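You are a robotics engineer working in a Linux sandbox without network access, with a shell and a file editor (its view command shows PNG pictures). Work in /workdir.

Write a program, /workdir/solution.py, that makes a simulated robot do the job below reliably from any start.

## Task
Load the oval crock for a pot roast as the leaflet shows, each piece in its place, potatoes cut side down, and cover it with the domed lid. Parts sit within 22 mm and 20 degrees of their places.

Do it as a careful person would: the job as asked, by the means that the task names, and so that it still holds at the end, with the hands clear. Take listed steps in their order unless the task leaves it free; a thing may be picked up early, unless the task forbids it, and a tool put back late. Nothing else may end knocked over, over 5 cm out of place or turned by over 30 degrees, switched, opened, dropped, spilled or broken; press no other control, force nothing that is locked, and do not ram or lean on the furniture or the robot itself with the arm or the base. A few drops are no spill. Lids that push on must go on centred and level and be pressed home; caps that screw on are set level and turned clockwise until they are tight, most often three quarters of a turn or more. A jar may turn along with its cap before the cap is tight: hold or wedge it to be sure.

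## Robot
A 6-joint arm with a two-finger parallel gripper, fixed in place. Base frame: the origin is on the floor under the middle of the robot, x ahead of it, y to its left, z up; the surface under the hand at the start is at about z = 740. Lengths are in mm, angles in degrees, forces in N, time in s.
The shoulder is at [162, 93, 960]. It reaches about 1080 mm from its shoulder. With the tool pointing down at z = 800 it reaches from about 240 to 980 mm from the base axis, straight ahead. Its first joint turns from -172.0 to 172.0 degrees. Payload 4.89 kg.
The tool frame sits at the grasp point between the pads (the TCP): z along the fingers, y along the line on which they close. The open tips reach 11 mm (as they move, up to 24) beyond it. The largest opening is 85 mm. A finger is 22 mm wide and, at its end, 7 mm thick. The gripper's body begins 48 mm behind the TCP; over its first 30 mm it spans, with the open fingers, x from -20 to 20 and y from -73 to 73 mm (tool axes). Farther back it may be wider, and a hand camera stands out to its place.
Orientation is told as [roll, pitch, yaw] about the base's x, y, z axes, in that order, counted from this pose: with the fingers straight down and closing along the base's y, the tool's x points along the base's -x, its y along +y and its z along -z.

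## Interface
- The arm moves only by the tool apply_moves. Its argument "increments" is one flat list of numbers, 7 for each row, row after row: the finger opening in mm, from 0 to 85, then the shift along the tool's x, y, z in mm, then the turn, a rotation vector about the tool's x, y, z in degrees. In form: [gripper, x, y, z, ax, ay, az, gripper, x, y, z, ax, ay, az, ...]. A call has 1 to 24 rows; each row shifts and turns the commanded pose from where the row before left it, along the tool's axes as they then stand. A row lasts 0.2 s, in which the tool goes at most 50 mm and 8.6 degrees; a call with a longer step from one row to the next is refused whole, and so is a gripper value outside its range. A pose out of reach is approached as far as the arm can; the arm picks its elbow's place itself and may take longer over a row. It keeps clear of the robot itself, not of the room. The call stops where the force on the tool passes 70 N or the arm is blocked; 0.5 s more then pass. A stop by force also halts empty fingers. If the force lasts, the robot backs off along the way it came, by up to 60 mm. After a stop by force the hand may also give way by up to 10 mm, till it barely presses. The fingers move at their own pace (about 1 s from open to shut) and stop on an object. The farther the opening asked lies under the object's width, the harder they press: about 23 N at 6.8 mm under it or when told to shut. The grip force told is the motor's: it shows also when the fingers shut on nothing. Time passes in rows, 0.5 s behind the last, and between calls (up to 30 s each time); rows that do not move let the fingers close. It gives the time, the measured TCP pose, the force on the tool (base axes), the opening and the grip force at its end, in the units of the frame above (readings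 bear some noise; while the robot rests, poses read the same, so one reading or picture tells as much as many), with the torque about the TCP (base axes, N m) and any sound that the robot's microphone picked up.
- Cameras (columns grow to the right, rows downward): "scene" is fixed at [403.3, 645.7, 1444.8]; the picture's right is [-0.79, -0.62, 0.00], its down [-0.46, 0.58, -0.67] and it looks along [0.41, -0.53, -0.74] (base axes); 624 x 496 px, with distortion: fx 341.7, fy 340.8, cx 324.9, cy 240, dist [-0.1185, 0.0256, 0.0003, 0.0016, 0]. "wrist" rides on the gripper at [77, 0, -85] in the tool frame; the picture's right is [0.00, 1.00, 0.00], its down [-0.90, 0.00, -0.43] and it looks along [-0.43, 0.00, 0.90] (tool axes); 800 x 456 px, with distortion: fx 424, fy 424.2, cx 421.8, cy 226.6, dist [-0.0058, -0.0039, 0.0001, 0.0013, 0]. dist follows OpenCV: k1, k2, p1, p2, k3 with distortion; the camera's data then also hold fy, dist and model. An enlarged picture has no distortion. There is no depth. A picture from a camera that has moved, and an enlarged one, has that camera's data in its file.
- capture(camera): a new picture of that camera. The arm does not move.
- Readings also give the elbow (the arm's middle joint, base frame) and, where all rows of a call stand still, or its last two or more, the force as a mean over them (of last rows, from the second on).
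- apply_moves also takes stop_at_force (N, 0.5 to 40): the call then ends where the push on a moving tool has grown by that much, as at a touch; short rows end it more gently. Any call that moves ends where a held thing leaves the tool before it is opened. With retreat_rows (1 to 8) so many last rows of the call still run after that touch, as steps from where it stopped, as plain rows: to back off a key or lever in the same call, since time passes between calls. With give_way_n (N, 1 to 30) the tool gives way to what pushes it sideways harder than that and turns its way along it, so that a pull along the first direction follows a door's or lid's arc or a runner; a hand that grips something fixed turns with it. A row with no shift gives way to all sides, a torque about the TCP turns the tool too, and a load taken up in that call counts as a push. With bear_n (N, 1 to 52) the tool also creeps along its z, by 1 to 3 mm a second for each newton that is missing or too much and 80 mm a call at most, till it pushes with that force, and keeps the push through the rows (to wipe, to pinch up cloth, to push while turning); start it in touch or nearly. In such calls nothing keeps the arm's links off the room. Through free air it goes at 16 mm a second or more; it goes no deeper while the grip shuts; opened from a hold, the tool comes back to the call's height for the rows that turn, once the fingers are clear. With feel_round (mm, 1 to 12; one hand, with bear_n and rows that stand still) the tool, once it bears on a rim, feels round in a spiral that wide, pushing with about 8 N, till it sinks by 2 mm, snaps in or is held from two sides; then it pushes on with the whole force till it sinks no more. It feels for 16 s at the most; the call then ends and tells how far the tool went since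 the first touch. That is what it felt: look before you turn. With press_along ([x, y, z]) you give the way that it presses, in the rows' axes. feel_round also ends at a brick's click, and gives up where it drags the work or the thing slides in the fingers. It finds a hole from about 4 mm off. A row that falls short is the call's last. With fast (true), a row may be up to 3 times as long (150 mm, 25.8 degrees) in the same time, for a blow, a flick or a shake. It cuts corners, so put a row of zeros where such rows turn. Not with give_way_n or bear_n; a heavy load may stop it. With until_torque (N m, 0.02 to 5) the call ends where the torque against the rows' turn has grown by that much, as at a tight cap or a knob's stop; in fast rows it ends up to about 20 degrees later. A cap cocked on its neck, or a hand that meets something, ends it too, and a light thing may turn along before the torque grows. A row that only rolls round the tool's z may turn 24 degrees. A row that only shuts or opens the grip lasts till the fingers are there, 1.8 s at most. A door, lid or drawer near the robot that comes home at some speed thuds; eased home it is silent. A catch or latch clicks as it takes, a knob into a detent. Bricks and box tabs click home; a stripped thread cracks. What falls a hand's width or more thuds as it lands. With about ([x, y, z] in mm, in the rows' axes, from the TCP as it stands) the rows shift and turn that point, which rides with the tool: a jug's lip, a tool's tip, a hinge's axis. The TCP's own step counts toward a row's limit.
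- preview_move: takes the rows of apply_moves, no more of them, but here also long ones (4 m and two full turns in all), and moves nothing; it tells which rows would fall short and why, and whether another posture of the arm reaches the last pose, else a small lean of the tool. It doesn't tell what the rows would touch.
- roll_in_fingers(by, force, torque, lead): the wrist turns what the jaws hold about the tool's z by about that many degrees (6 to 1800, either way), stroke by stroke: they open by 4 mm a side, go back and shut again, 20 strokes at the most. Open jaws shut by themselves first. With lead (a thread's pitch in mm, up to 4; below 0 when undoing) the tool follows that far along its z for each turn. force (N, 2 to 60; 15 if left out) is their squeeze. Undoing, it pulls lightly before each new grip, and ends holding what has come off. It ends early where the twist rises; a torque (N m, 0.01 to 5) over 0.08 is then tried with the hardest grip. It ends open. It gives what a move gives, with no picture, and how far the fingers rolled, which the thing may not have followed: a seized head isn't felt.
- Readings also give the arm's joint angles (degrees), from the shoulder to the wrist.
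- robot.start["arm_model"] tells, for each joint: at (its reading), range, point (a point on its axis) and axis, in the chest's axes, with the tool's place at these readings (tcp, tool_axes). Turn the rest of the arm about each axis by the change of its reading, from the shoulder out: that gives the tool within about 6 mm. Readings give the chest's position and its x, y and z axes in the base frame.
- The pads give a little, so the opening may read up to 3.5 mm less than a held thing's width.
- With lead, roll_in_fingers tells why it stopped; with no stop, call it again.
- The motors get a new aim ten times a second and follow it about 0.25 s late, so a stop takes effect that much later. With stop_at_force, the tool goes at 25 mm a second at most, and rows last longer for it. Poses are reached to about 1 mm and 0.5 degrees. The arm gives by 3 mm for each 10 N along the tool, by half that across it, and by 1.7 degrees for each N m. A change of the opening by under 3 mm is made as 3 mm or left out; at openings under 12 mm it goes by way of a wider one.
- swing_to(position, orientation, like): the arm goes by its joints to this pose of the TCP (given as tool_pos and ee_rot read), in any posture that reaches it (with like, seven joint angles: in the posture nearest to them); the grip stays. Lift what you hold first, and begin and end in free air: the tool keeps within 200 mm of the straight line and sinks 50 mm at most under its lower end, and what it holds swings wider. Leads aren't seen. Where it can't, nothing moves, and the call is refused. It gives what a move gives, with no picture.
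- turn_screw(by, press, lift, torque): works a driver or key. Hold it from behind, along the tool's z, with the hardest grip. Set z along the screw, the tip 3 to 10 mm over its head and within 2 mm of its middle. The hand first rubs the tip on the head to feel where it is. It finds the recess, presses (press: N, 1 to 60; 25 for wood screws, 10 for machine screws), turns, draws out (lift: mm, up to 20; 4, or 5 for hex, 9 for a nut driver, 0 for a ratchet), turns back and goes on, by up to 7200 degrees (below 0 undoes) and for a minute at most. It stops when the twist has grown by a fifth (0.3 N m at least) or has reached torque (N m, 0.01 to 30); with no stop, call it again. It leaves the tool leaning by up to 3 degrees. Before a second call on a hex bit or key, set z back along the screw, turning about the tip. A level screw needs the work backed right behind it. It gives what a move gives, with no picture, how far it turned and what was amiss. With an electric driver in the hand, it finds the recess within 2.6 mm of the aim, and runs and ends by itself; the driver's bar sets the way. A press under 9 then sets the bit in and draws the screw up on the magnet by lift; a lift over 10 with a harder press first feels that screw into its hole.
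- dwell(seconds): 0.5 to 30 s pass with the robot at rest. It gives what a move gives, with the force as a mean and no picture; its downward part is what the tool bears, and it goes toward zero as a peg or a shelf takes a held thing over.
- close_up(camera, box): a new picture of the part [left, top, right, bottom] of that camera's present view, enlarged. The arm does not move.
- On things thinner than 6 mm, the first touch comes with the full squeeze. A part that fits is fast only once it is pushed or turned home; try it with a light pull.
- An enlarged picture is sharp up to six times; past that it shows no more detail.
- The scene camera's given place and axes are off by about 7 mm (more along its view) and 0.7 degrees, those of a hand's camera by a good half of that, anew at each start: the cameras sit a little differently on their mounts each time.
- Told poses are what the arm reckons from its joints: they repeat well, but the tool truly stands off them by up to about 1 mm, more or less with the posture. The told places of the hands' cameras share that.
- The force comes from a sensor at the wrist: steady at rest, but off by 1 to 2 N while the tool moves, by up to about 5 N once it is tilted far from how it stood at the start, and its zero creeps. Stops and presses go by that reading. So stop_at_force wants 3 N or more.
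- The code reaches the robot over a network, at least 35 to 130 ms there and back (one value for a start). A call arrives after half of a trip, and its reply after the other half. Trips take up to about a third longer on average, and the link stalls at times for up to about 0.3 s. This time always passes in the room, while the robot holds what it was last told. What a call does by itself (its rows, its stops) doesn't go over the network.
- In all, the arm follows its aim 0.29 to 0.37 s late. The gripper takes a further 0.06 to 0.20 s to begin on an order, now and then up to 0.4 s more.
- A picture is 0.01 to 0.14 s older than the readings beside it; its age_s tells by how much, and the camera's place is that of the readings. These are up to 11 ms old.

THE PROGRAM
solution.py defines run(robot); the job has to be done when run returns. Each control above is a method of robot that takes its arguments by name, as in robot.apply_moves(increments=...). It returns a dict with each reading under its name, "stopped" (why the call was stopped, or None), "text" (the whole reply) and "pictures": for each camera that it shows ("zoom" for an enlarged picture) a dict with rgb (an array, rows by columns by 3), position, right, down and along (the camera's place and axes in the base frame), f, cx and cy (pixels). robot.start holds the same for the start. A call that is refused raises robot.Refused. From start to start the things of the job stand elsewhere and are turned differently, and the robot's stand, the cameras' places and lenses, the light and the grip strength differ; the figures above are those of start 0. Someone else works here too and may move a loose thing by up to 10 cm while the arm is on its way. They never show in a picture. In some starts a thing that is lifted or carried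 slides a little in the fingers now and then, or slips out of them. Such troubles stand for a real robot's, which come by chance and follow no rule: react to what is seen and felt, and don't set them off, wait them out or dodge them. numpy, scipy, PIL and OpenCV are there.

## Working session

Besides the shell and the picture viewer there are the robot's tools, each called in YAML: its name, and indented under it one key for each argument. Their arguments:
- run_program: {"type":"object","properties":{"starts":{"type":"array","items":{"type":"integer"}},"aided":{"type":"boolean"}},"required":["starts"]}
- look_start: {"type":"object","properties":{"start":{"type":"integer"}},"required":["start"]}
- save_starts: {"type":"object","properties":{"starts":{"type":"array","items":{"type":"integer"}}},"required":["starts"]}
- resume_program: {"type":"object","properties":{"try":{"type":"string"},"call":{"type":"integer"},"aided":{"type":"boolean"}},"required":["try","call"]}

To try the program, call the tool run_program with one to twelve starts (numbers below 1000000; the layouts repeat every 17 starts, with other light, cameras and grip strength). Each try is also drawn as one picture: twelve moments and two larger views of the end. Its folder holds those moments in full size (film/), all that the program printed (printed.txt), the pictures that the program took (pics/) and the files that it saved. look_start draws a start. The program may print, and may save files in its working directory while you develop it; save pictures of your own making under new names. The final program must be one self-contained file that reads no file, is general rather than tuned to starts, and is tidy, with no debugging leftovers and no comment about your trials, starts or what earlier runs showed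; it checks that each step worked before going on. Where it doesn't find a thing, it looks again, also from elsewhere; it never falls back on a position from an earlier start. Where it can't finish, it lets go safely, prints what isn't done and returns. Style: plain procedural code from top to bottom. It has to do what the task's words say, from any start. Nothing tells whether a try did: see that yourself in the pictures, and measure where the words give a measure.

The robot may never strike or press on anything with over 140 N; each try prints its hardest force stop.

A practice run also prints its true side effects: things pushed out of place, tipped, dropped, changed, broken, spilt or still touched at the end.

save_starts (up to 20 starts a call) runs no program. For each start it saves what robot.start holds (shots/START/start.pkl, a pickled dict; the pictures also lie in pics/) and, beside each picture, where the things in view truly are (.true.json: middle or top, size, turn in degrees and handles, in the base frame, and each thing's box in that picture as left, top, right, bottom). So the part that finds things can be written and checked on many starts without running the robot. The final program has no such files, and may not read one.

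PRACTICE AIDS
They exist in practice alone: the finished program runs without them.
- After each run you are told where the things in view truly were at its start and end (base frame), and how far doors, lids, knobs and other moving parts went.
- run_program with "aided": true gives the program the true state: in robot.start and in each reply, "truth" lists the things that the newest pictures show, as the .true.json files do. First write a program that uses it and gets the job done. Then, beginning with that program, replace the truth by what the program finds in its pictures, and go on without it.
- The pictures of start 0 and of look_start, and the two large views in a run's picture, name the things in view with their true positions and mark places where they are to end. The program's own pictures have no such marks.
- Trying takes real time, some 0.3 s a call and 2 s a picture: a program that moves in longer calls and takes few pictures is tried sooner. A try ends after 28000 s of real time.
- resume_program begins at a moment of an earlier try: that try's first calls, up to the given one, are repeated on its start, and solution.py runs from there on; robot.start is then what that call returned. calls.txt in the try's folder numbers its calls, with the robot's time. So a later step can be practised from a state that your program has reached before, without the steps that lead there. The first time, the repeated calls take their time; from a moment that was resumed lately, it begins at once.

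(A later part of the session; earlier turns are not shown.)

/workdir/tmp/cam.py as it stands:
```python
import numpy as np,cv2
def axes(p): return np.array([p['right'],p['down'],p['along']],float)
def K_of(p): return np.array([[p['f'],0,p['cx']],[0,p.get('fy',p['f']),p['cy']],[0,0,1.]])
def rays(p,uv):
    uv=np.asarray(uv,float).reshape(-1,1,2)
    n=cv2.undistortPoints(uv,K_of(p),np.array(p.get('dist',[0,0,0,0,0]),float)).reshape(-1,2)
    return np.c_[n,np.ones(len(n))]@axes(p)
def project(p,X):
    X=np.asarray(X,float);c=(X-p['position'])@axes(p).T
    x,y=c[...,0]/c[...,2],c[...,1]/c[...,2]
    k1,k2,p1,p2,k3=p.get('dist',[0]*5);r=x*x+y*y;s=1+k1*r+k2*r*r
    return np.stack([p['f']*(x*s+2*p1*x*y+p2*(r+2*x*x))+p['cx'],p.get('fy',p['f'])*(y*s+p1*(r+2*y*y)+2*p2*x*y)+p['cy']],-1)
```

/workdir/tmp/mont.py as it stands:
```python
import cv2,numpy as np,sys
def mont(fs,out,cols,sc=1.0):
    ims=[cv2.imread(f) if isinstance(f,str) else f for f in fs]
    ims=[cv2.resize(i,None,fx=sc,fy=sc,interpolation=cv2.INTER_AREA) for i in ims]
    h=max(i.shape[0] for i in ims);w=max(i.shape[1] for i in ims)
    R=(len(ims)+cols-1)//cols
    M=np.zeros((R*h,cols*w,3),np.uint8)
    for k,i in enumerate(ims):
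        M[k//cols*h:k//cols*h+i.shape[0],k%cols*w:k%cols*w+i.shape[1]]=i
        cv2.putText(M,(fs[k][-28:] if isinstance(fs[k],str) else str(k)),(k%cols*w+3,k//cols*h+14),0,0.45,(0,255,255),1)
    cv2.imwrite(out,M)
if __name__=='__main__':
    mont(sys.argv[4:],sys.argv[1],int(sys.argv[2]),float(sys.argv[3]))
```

View /workdir/tmp/a.png

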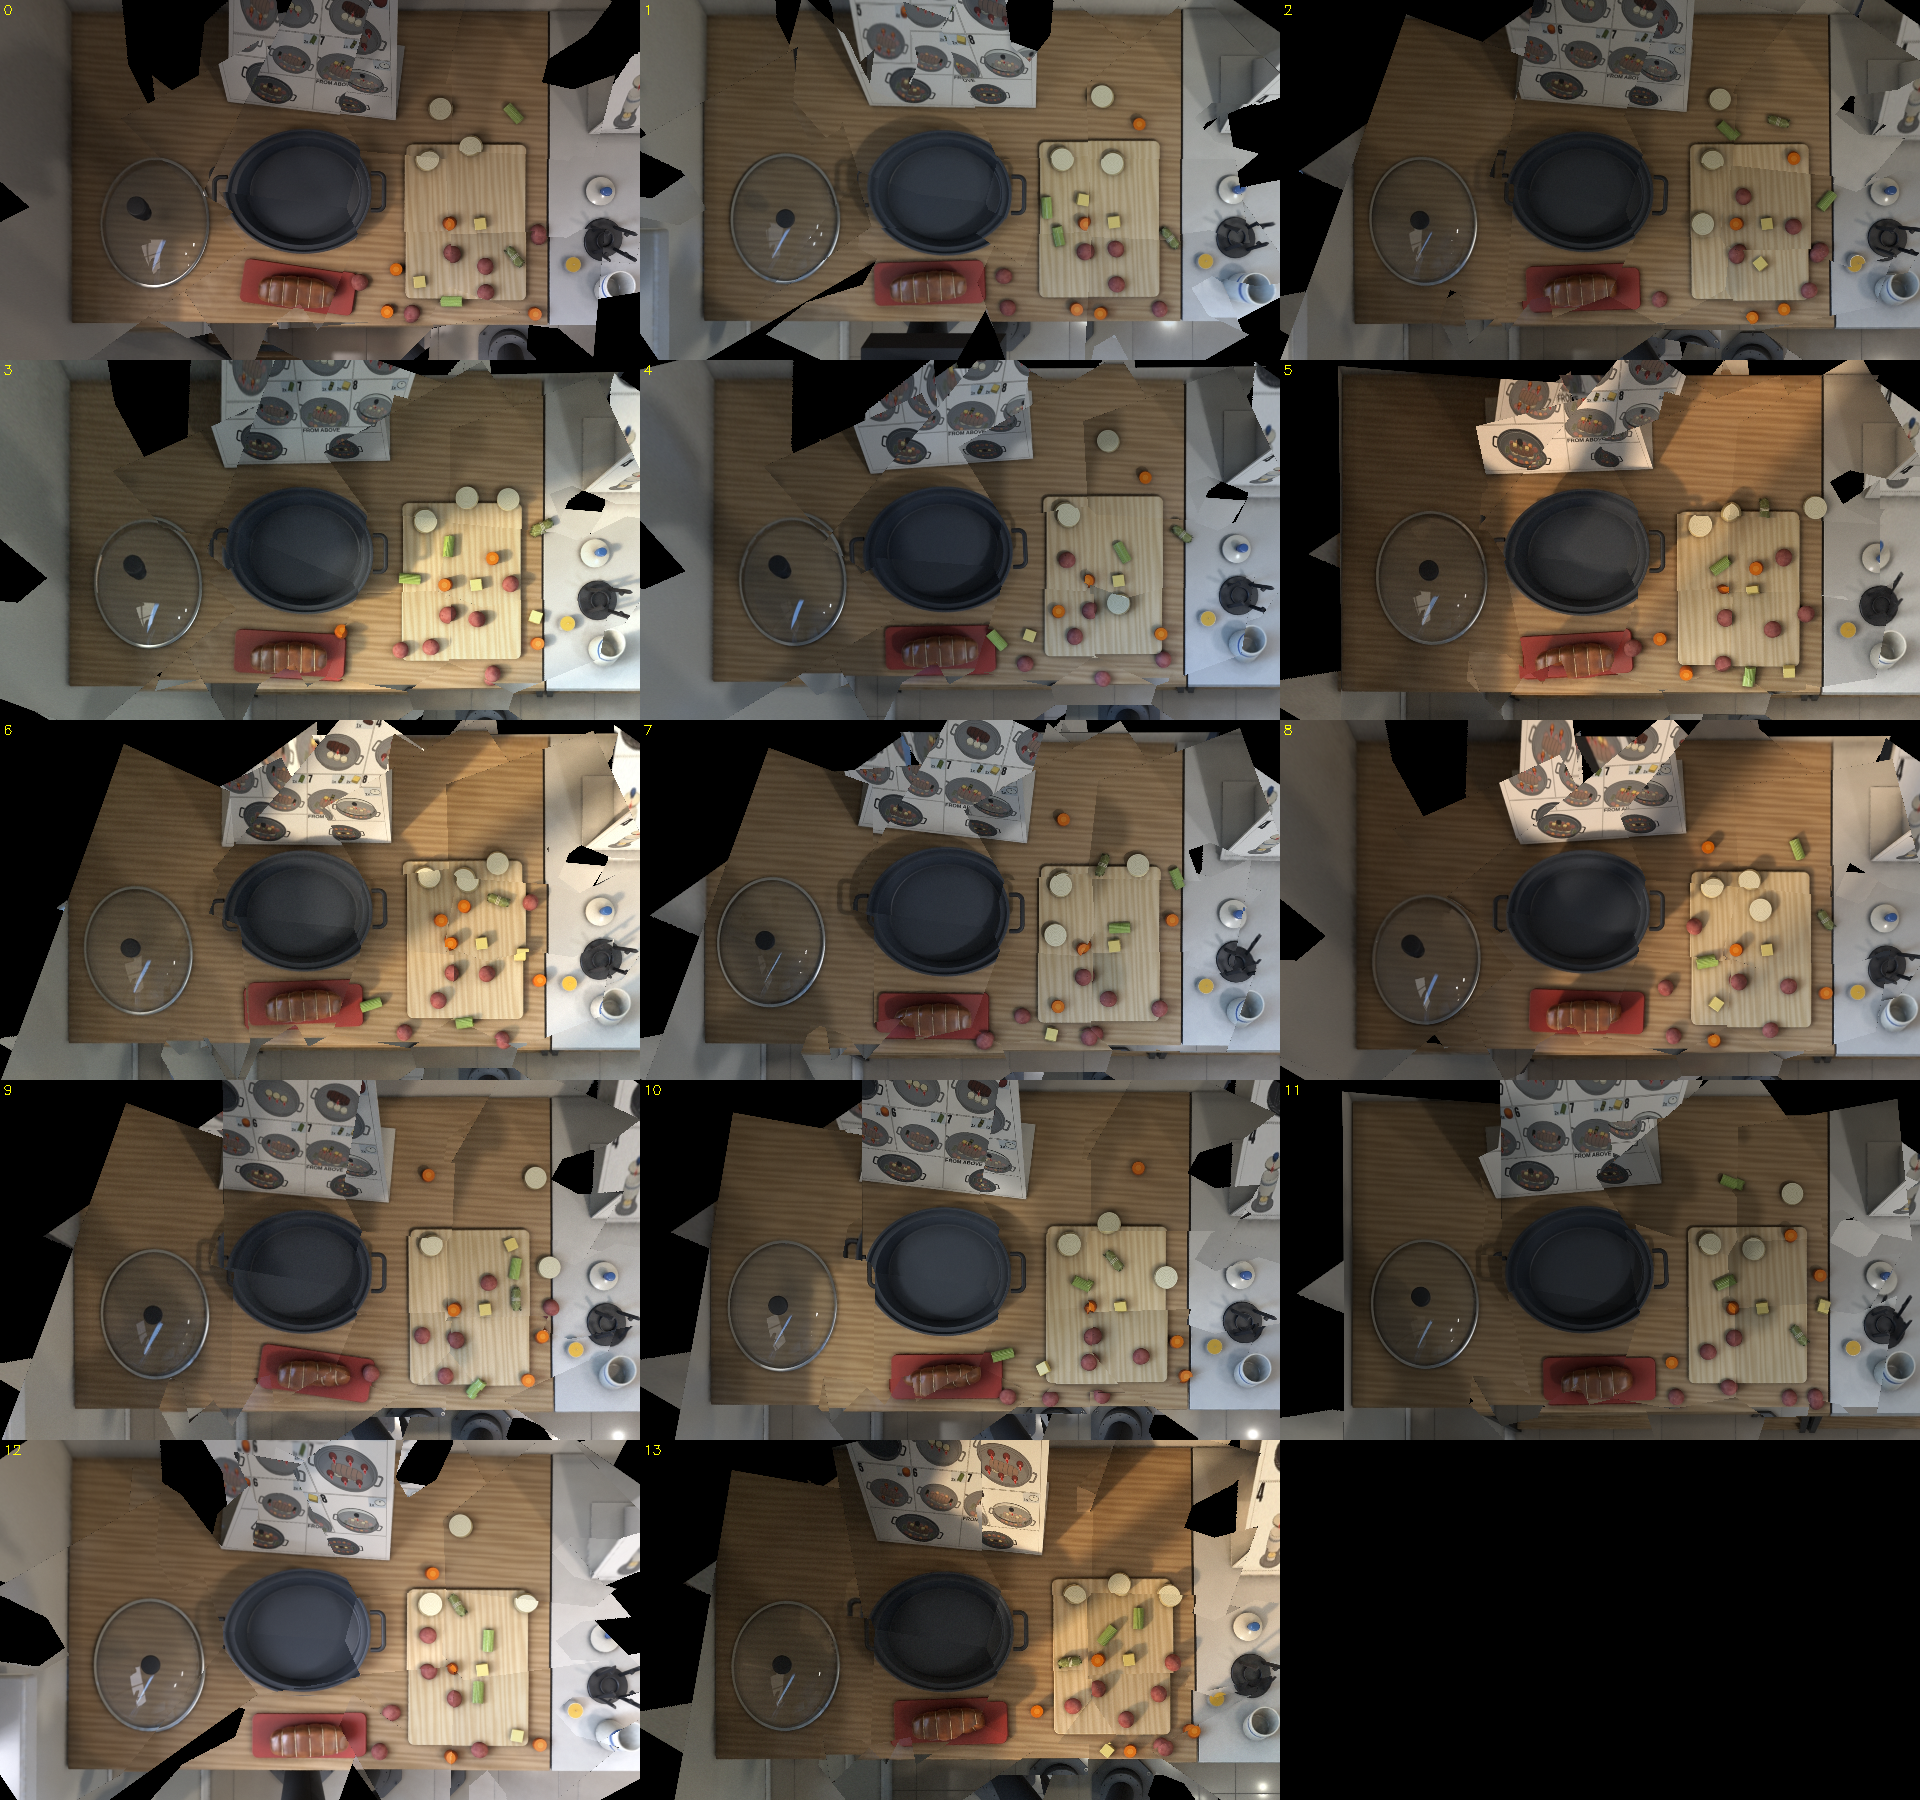

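```bash
cd /workdir; python3 - <<'E'
import pickle,sys,glob,cv2,numpy as np
sys.path.insert(0,'tmp')
from cam import *
fm=np.ones((456,800),np.uint8);cv2.fillPoly(fm,[np.array([[0,456],[0,400],[150,370],[230,280],[295,280],[295,360],[230,456]]),np.array([[800,456],[800,400],[700,360],[610,275],[545,275],[545,360],[610,456]])],0)
W=np.full((1000,1700,3),255,np.uint8)
def put(c,col,off):
    a=np.log((c[0]+6)/(c[1]+6));b=np.log((c[1]+6)/(c[2]+6))
    cv2.circle(W,(int(off+250+500*a),int(800-450*b)),2,col,-1)
    return a,b
cols=dict(oni=(0,160,160),pot=(120,0,200),car=(0,120,255),ova=(0,0,0),tie=(0,40,100),tab=(90,90,90),boa=(200,160,0),but=(0,220,220),cel=(0,200,0),her=(0,90,0),tra=(0,0,255),whi=(255,0,0))
extra={'16':dict(but=[(480,223),(420,282)],cel=[(513,113),(451,301)],her=[(514,257)]),}
mos={16:(0,0),5:(640,0),0:(1280,0),1:(0,360),10:(640,360),11:(1280,360),13:(0,720),2:(640,720),3:(1280,720),4:(0,1080),6:(640,1080),7:(1280,1080),8:(0,1440),9:(640,1440)}
lab={16:([(480,223),(420,282)],[(513,113),(451,301)],[(514,257)]),5:([(1083,200),(1114,221)],[(1046,207),(1058,236)],[(1170,238)]),0:([(1767,223),(1760,264)],[(1728,130),(1827,200)],[(1778,121)]),
1:([(476,584),(537,617)],[(448,546),(410,579)],[(541,527)]),10:([(1118,580),(1030,635)],[(1121,551),(997,640)],[(1182,534)]),11:([(1752,590),(1789,672)],[(1720,566),(1749,677)],[(1765,507)]),
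13:([(482,943),(521,954)],[(372,1005),(464,1023)],[(498,900)]),2:([(1114,946),(1051,1034)],[(1119,928),(1176,878)],[(1102,864)]),3:([(1767,949),(1716,1004)],[(1707,962),(1797,849)],[(1826,919)]),
4:([(485,1309),(511,1245)],[(516,1268),(475,1388)],[(516,1299)]),6:([(1120,1306),(1044,1368)],[(1082,1283),(1002,1355)],[(1113,1260)]),7:([(1762,1308),(1824,1306)],[(1732,1182),(1723,1282)],[(1798,1335)]),
8:([(482,1670),(517,1736)],[(488,1640),(478,1691)],[(457,1605)]),9:([(1129,1659),(1107,1750)],[(1137,1617),(1106,1635)],[(1069,1662)])}
allT={}
for f in sorted(glob.glob('runs/00[78]*/survey.pkl')):
    s=int(f.split('start')[1].split('/')[0])
    T,o=pickle.load(open(f,'rb'))
    C=np.array(T[0]['centre']);a=np.radians(round((T[0]['yaw']+90)/45)*45)
    V=np.array([np.cos(a),np.sin(a),0]);U=np.array([-V[1],V[0],0]);C[2]=755
    P=[(t['name'][:3],np.array(t['centre'])+[0,0,t['size'][2]/2-2]) for t in T if t['name'][:3] in cols]
    P[0]=('ova',C-[0,0,8])
    ex=[]
    for n,l in zip(('butter','celery','herb'),lab[s]):
        for x,y in l:
            q=C+(760-2.5*(x-mos[s][0]))*U+(480-2.5*(y-mos[s][1]))*V;q[2]=762;P.append((n[:3],q));ex.append(dict(name=n,centre=list(q)))
    allT[s]=ex
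    O=np.array(T[3]['centre']);O[2]=750
    for du,dv in((-40,-60),(-100,-100),(-180,-130),(-200,-60),(-50,-280),(20,-200)): P.append(('boa',O+du*U+dv*V))
    for du,dv in((-100,250),(-240,300),(120,-100),(100,60),(130,-250)): P.append(('tab',O+du*U+dv*V))
    for du,dv in((-350,100),(-400,20)): P.append(('whi',O+du*U+dv*V))
    R=np.array(T[1]['centre']);R[2]=750
    P+=[('tra',R+112*U),('tra',R-105*U)]
    refs=[]
    L=[]
    for p in o[3:]:
        im=cv2.blur(p['rgb'],(7,7)).astype(float)
        for n,q in P:
            x,y=project(p,q)
            if (q-p['position'])@p['along']>250 and 5<x<795 and 5<y<450 and fm[int(y),int(x)]:
                L.append((n,im[int(y),int(x)]))
    ref=np.median([np.log(c+6) for n,c in L if n=='boa'],0)
    print(s,np.round([ref[0]-ref[1],ref[1]-ref[2]],2),end=' ')
    for n,c in L:
        put(c,cols[n],0);put((c+6)*np.exp(ref[1]-ref+[0.17,0,-0.35])-6,cols[n],850)
pickle.dump(allT,open('tmp/extra_truth.pkl','wb'))
for off in(0,850):
  for t in np.arange(-0.4,1.3,.2):
    cv2.putText(W,'%.1f'%t,(int(off+240+500*t),990),0,.4,(0,0,0));cv2.putText(W,'%.1f'%t,(off,int(804-450*t)),0,.4,(0,0,0))
for i,(n,c) in enumerate(cols.items()): cv2.putText(W,n,(40,20+18*i),0,.6,c,2)
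cv2.imwrite('tmp/a.png',W)
E
```

```text
16 [0.14 0.22] 5 [0.08 0.17] 0 [0.12 0.27] 1 [0.13 0.3 ] 10 [0.06 0.18] 11 [0.16 0.31] 13 [0.14 0.25] 2 [0.06 0.15] 3 [0.17 0.28] 4 [0.13 0.23] 6 [0.1  0.25] 7 [0.09 0.24] 8 [0.1  0.17] 9 [0.2  0.36] 
```

View /workdir/tmp/a.png

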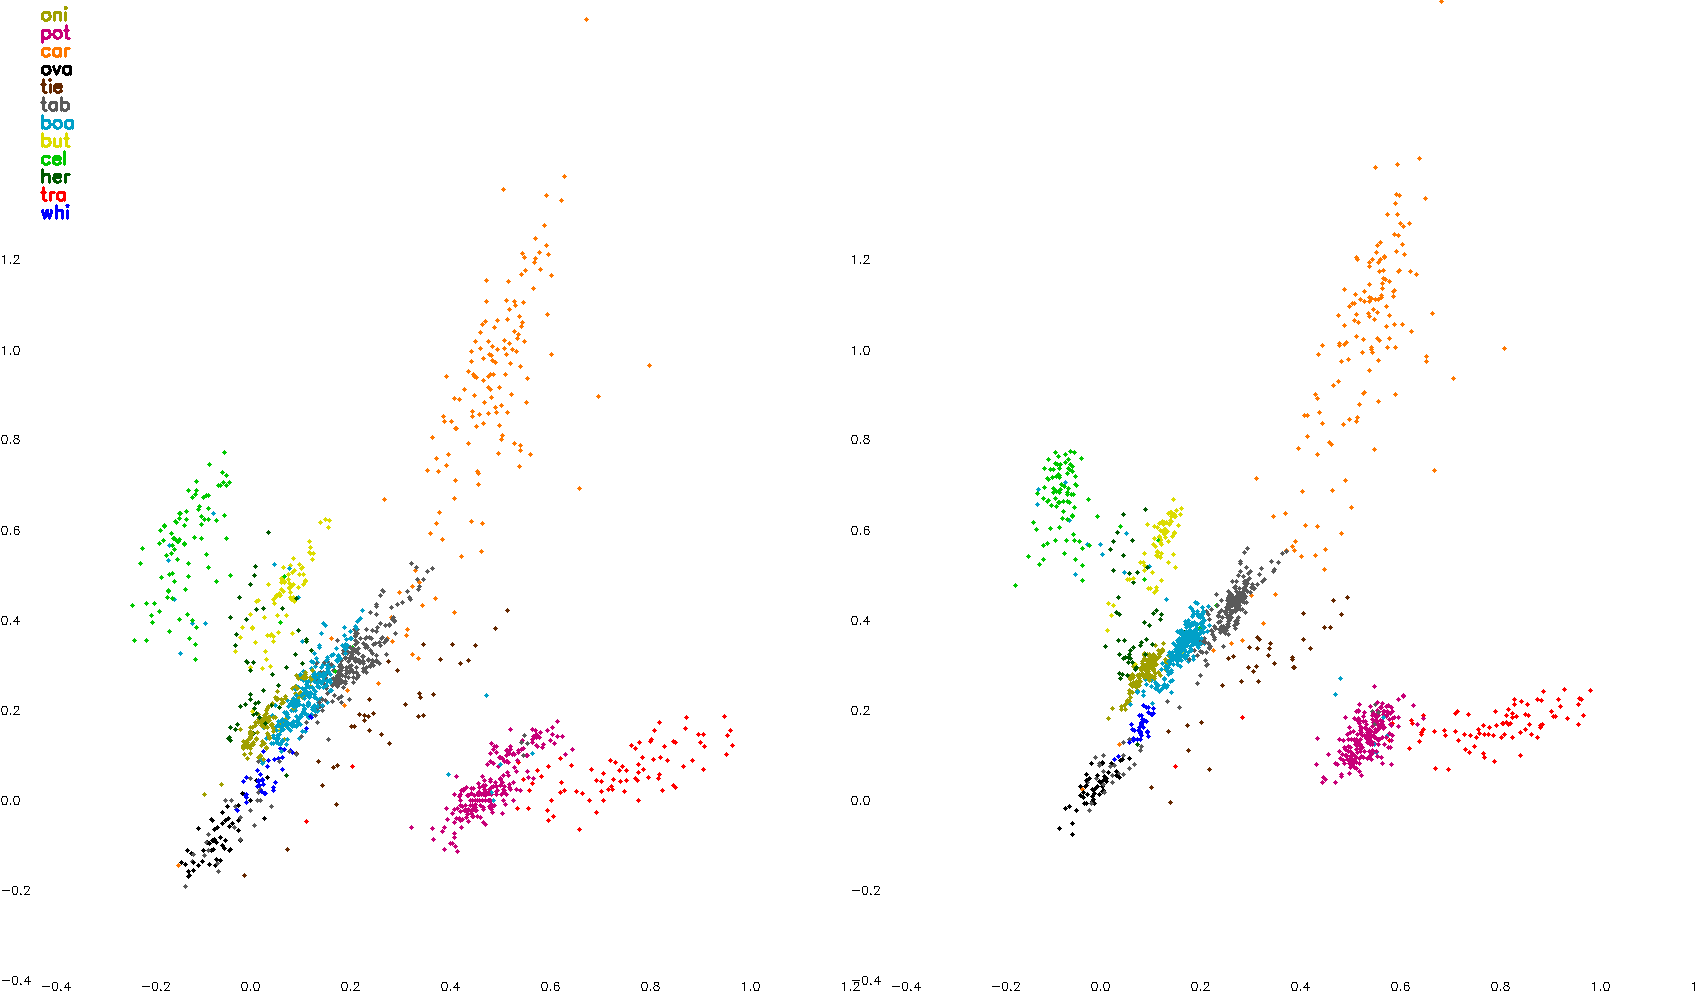

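```bash
cd /workdir; python3 - <<'E'
import pickle,sys,glob,cv2,numpy as np
sys.path.insert(0,'tmp')
from mont import mont
ims=[]
for s,k in ((9,7),(1,10),(13,10),(10,6),(8,7)):
    T,o=pickle.load(open(f'runs/008_start{s}/survey.pkl','rb'))
    rgb=o[k]['rgb'];l=np.log(cv2.GaussianBlur(rgb.astype(np.float32),(0,0),1)+8)
    a=l[...,0]-l[...,1];b=l[...,1]-l[...,2]
    g=lambda x:cv2.cvtColor(np.clip(x,0,255).astype(np.uint8),cv2.COLOR_GRAY2BGR)
    ims+=[rgb[:,:,::-1].copy(),g(150+500*(a-.66*b)),g(60+300*(.5*a+.75*b))]
mont(ims,'tmp/a.png',3,0.75)
E
```

```text
(no output)
```

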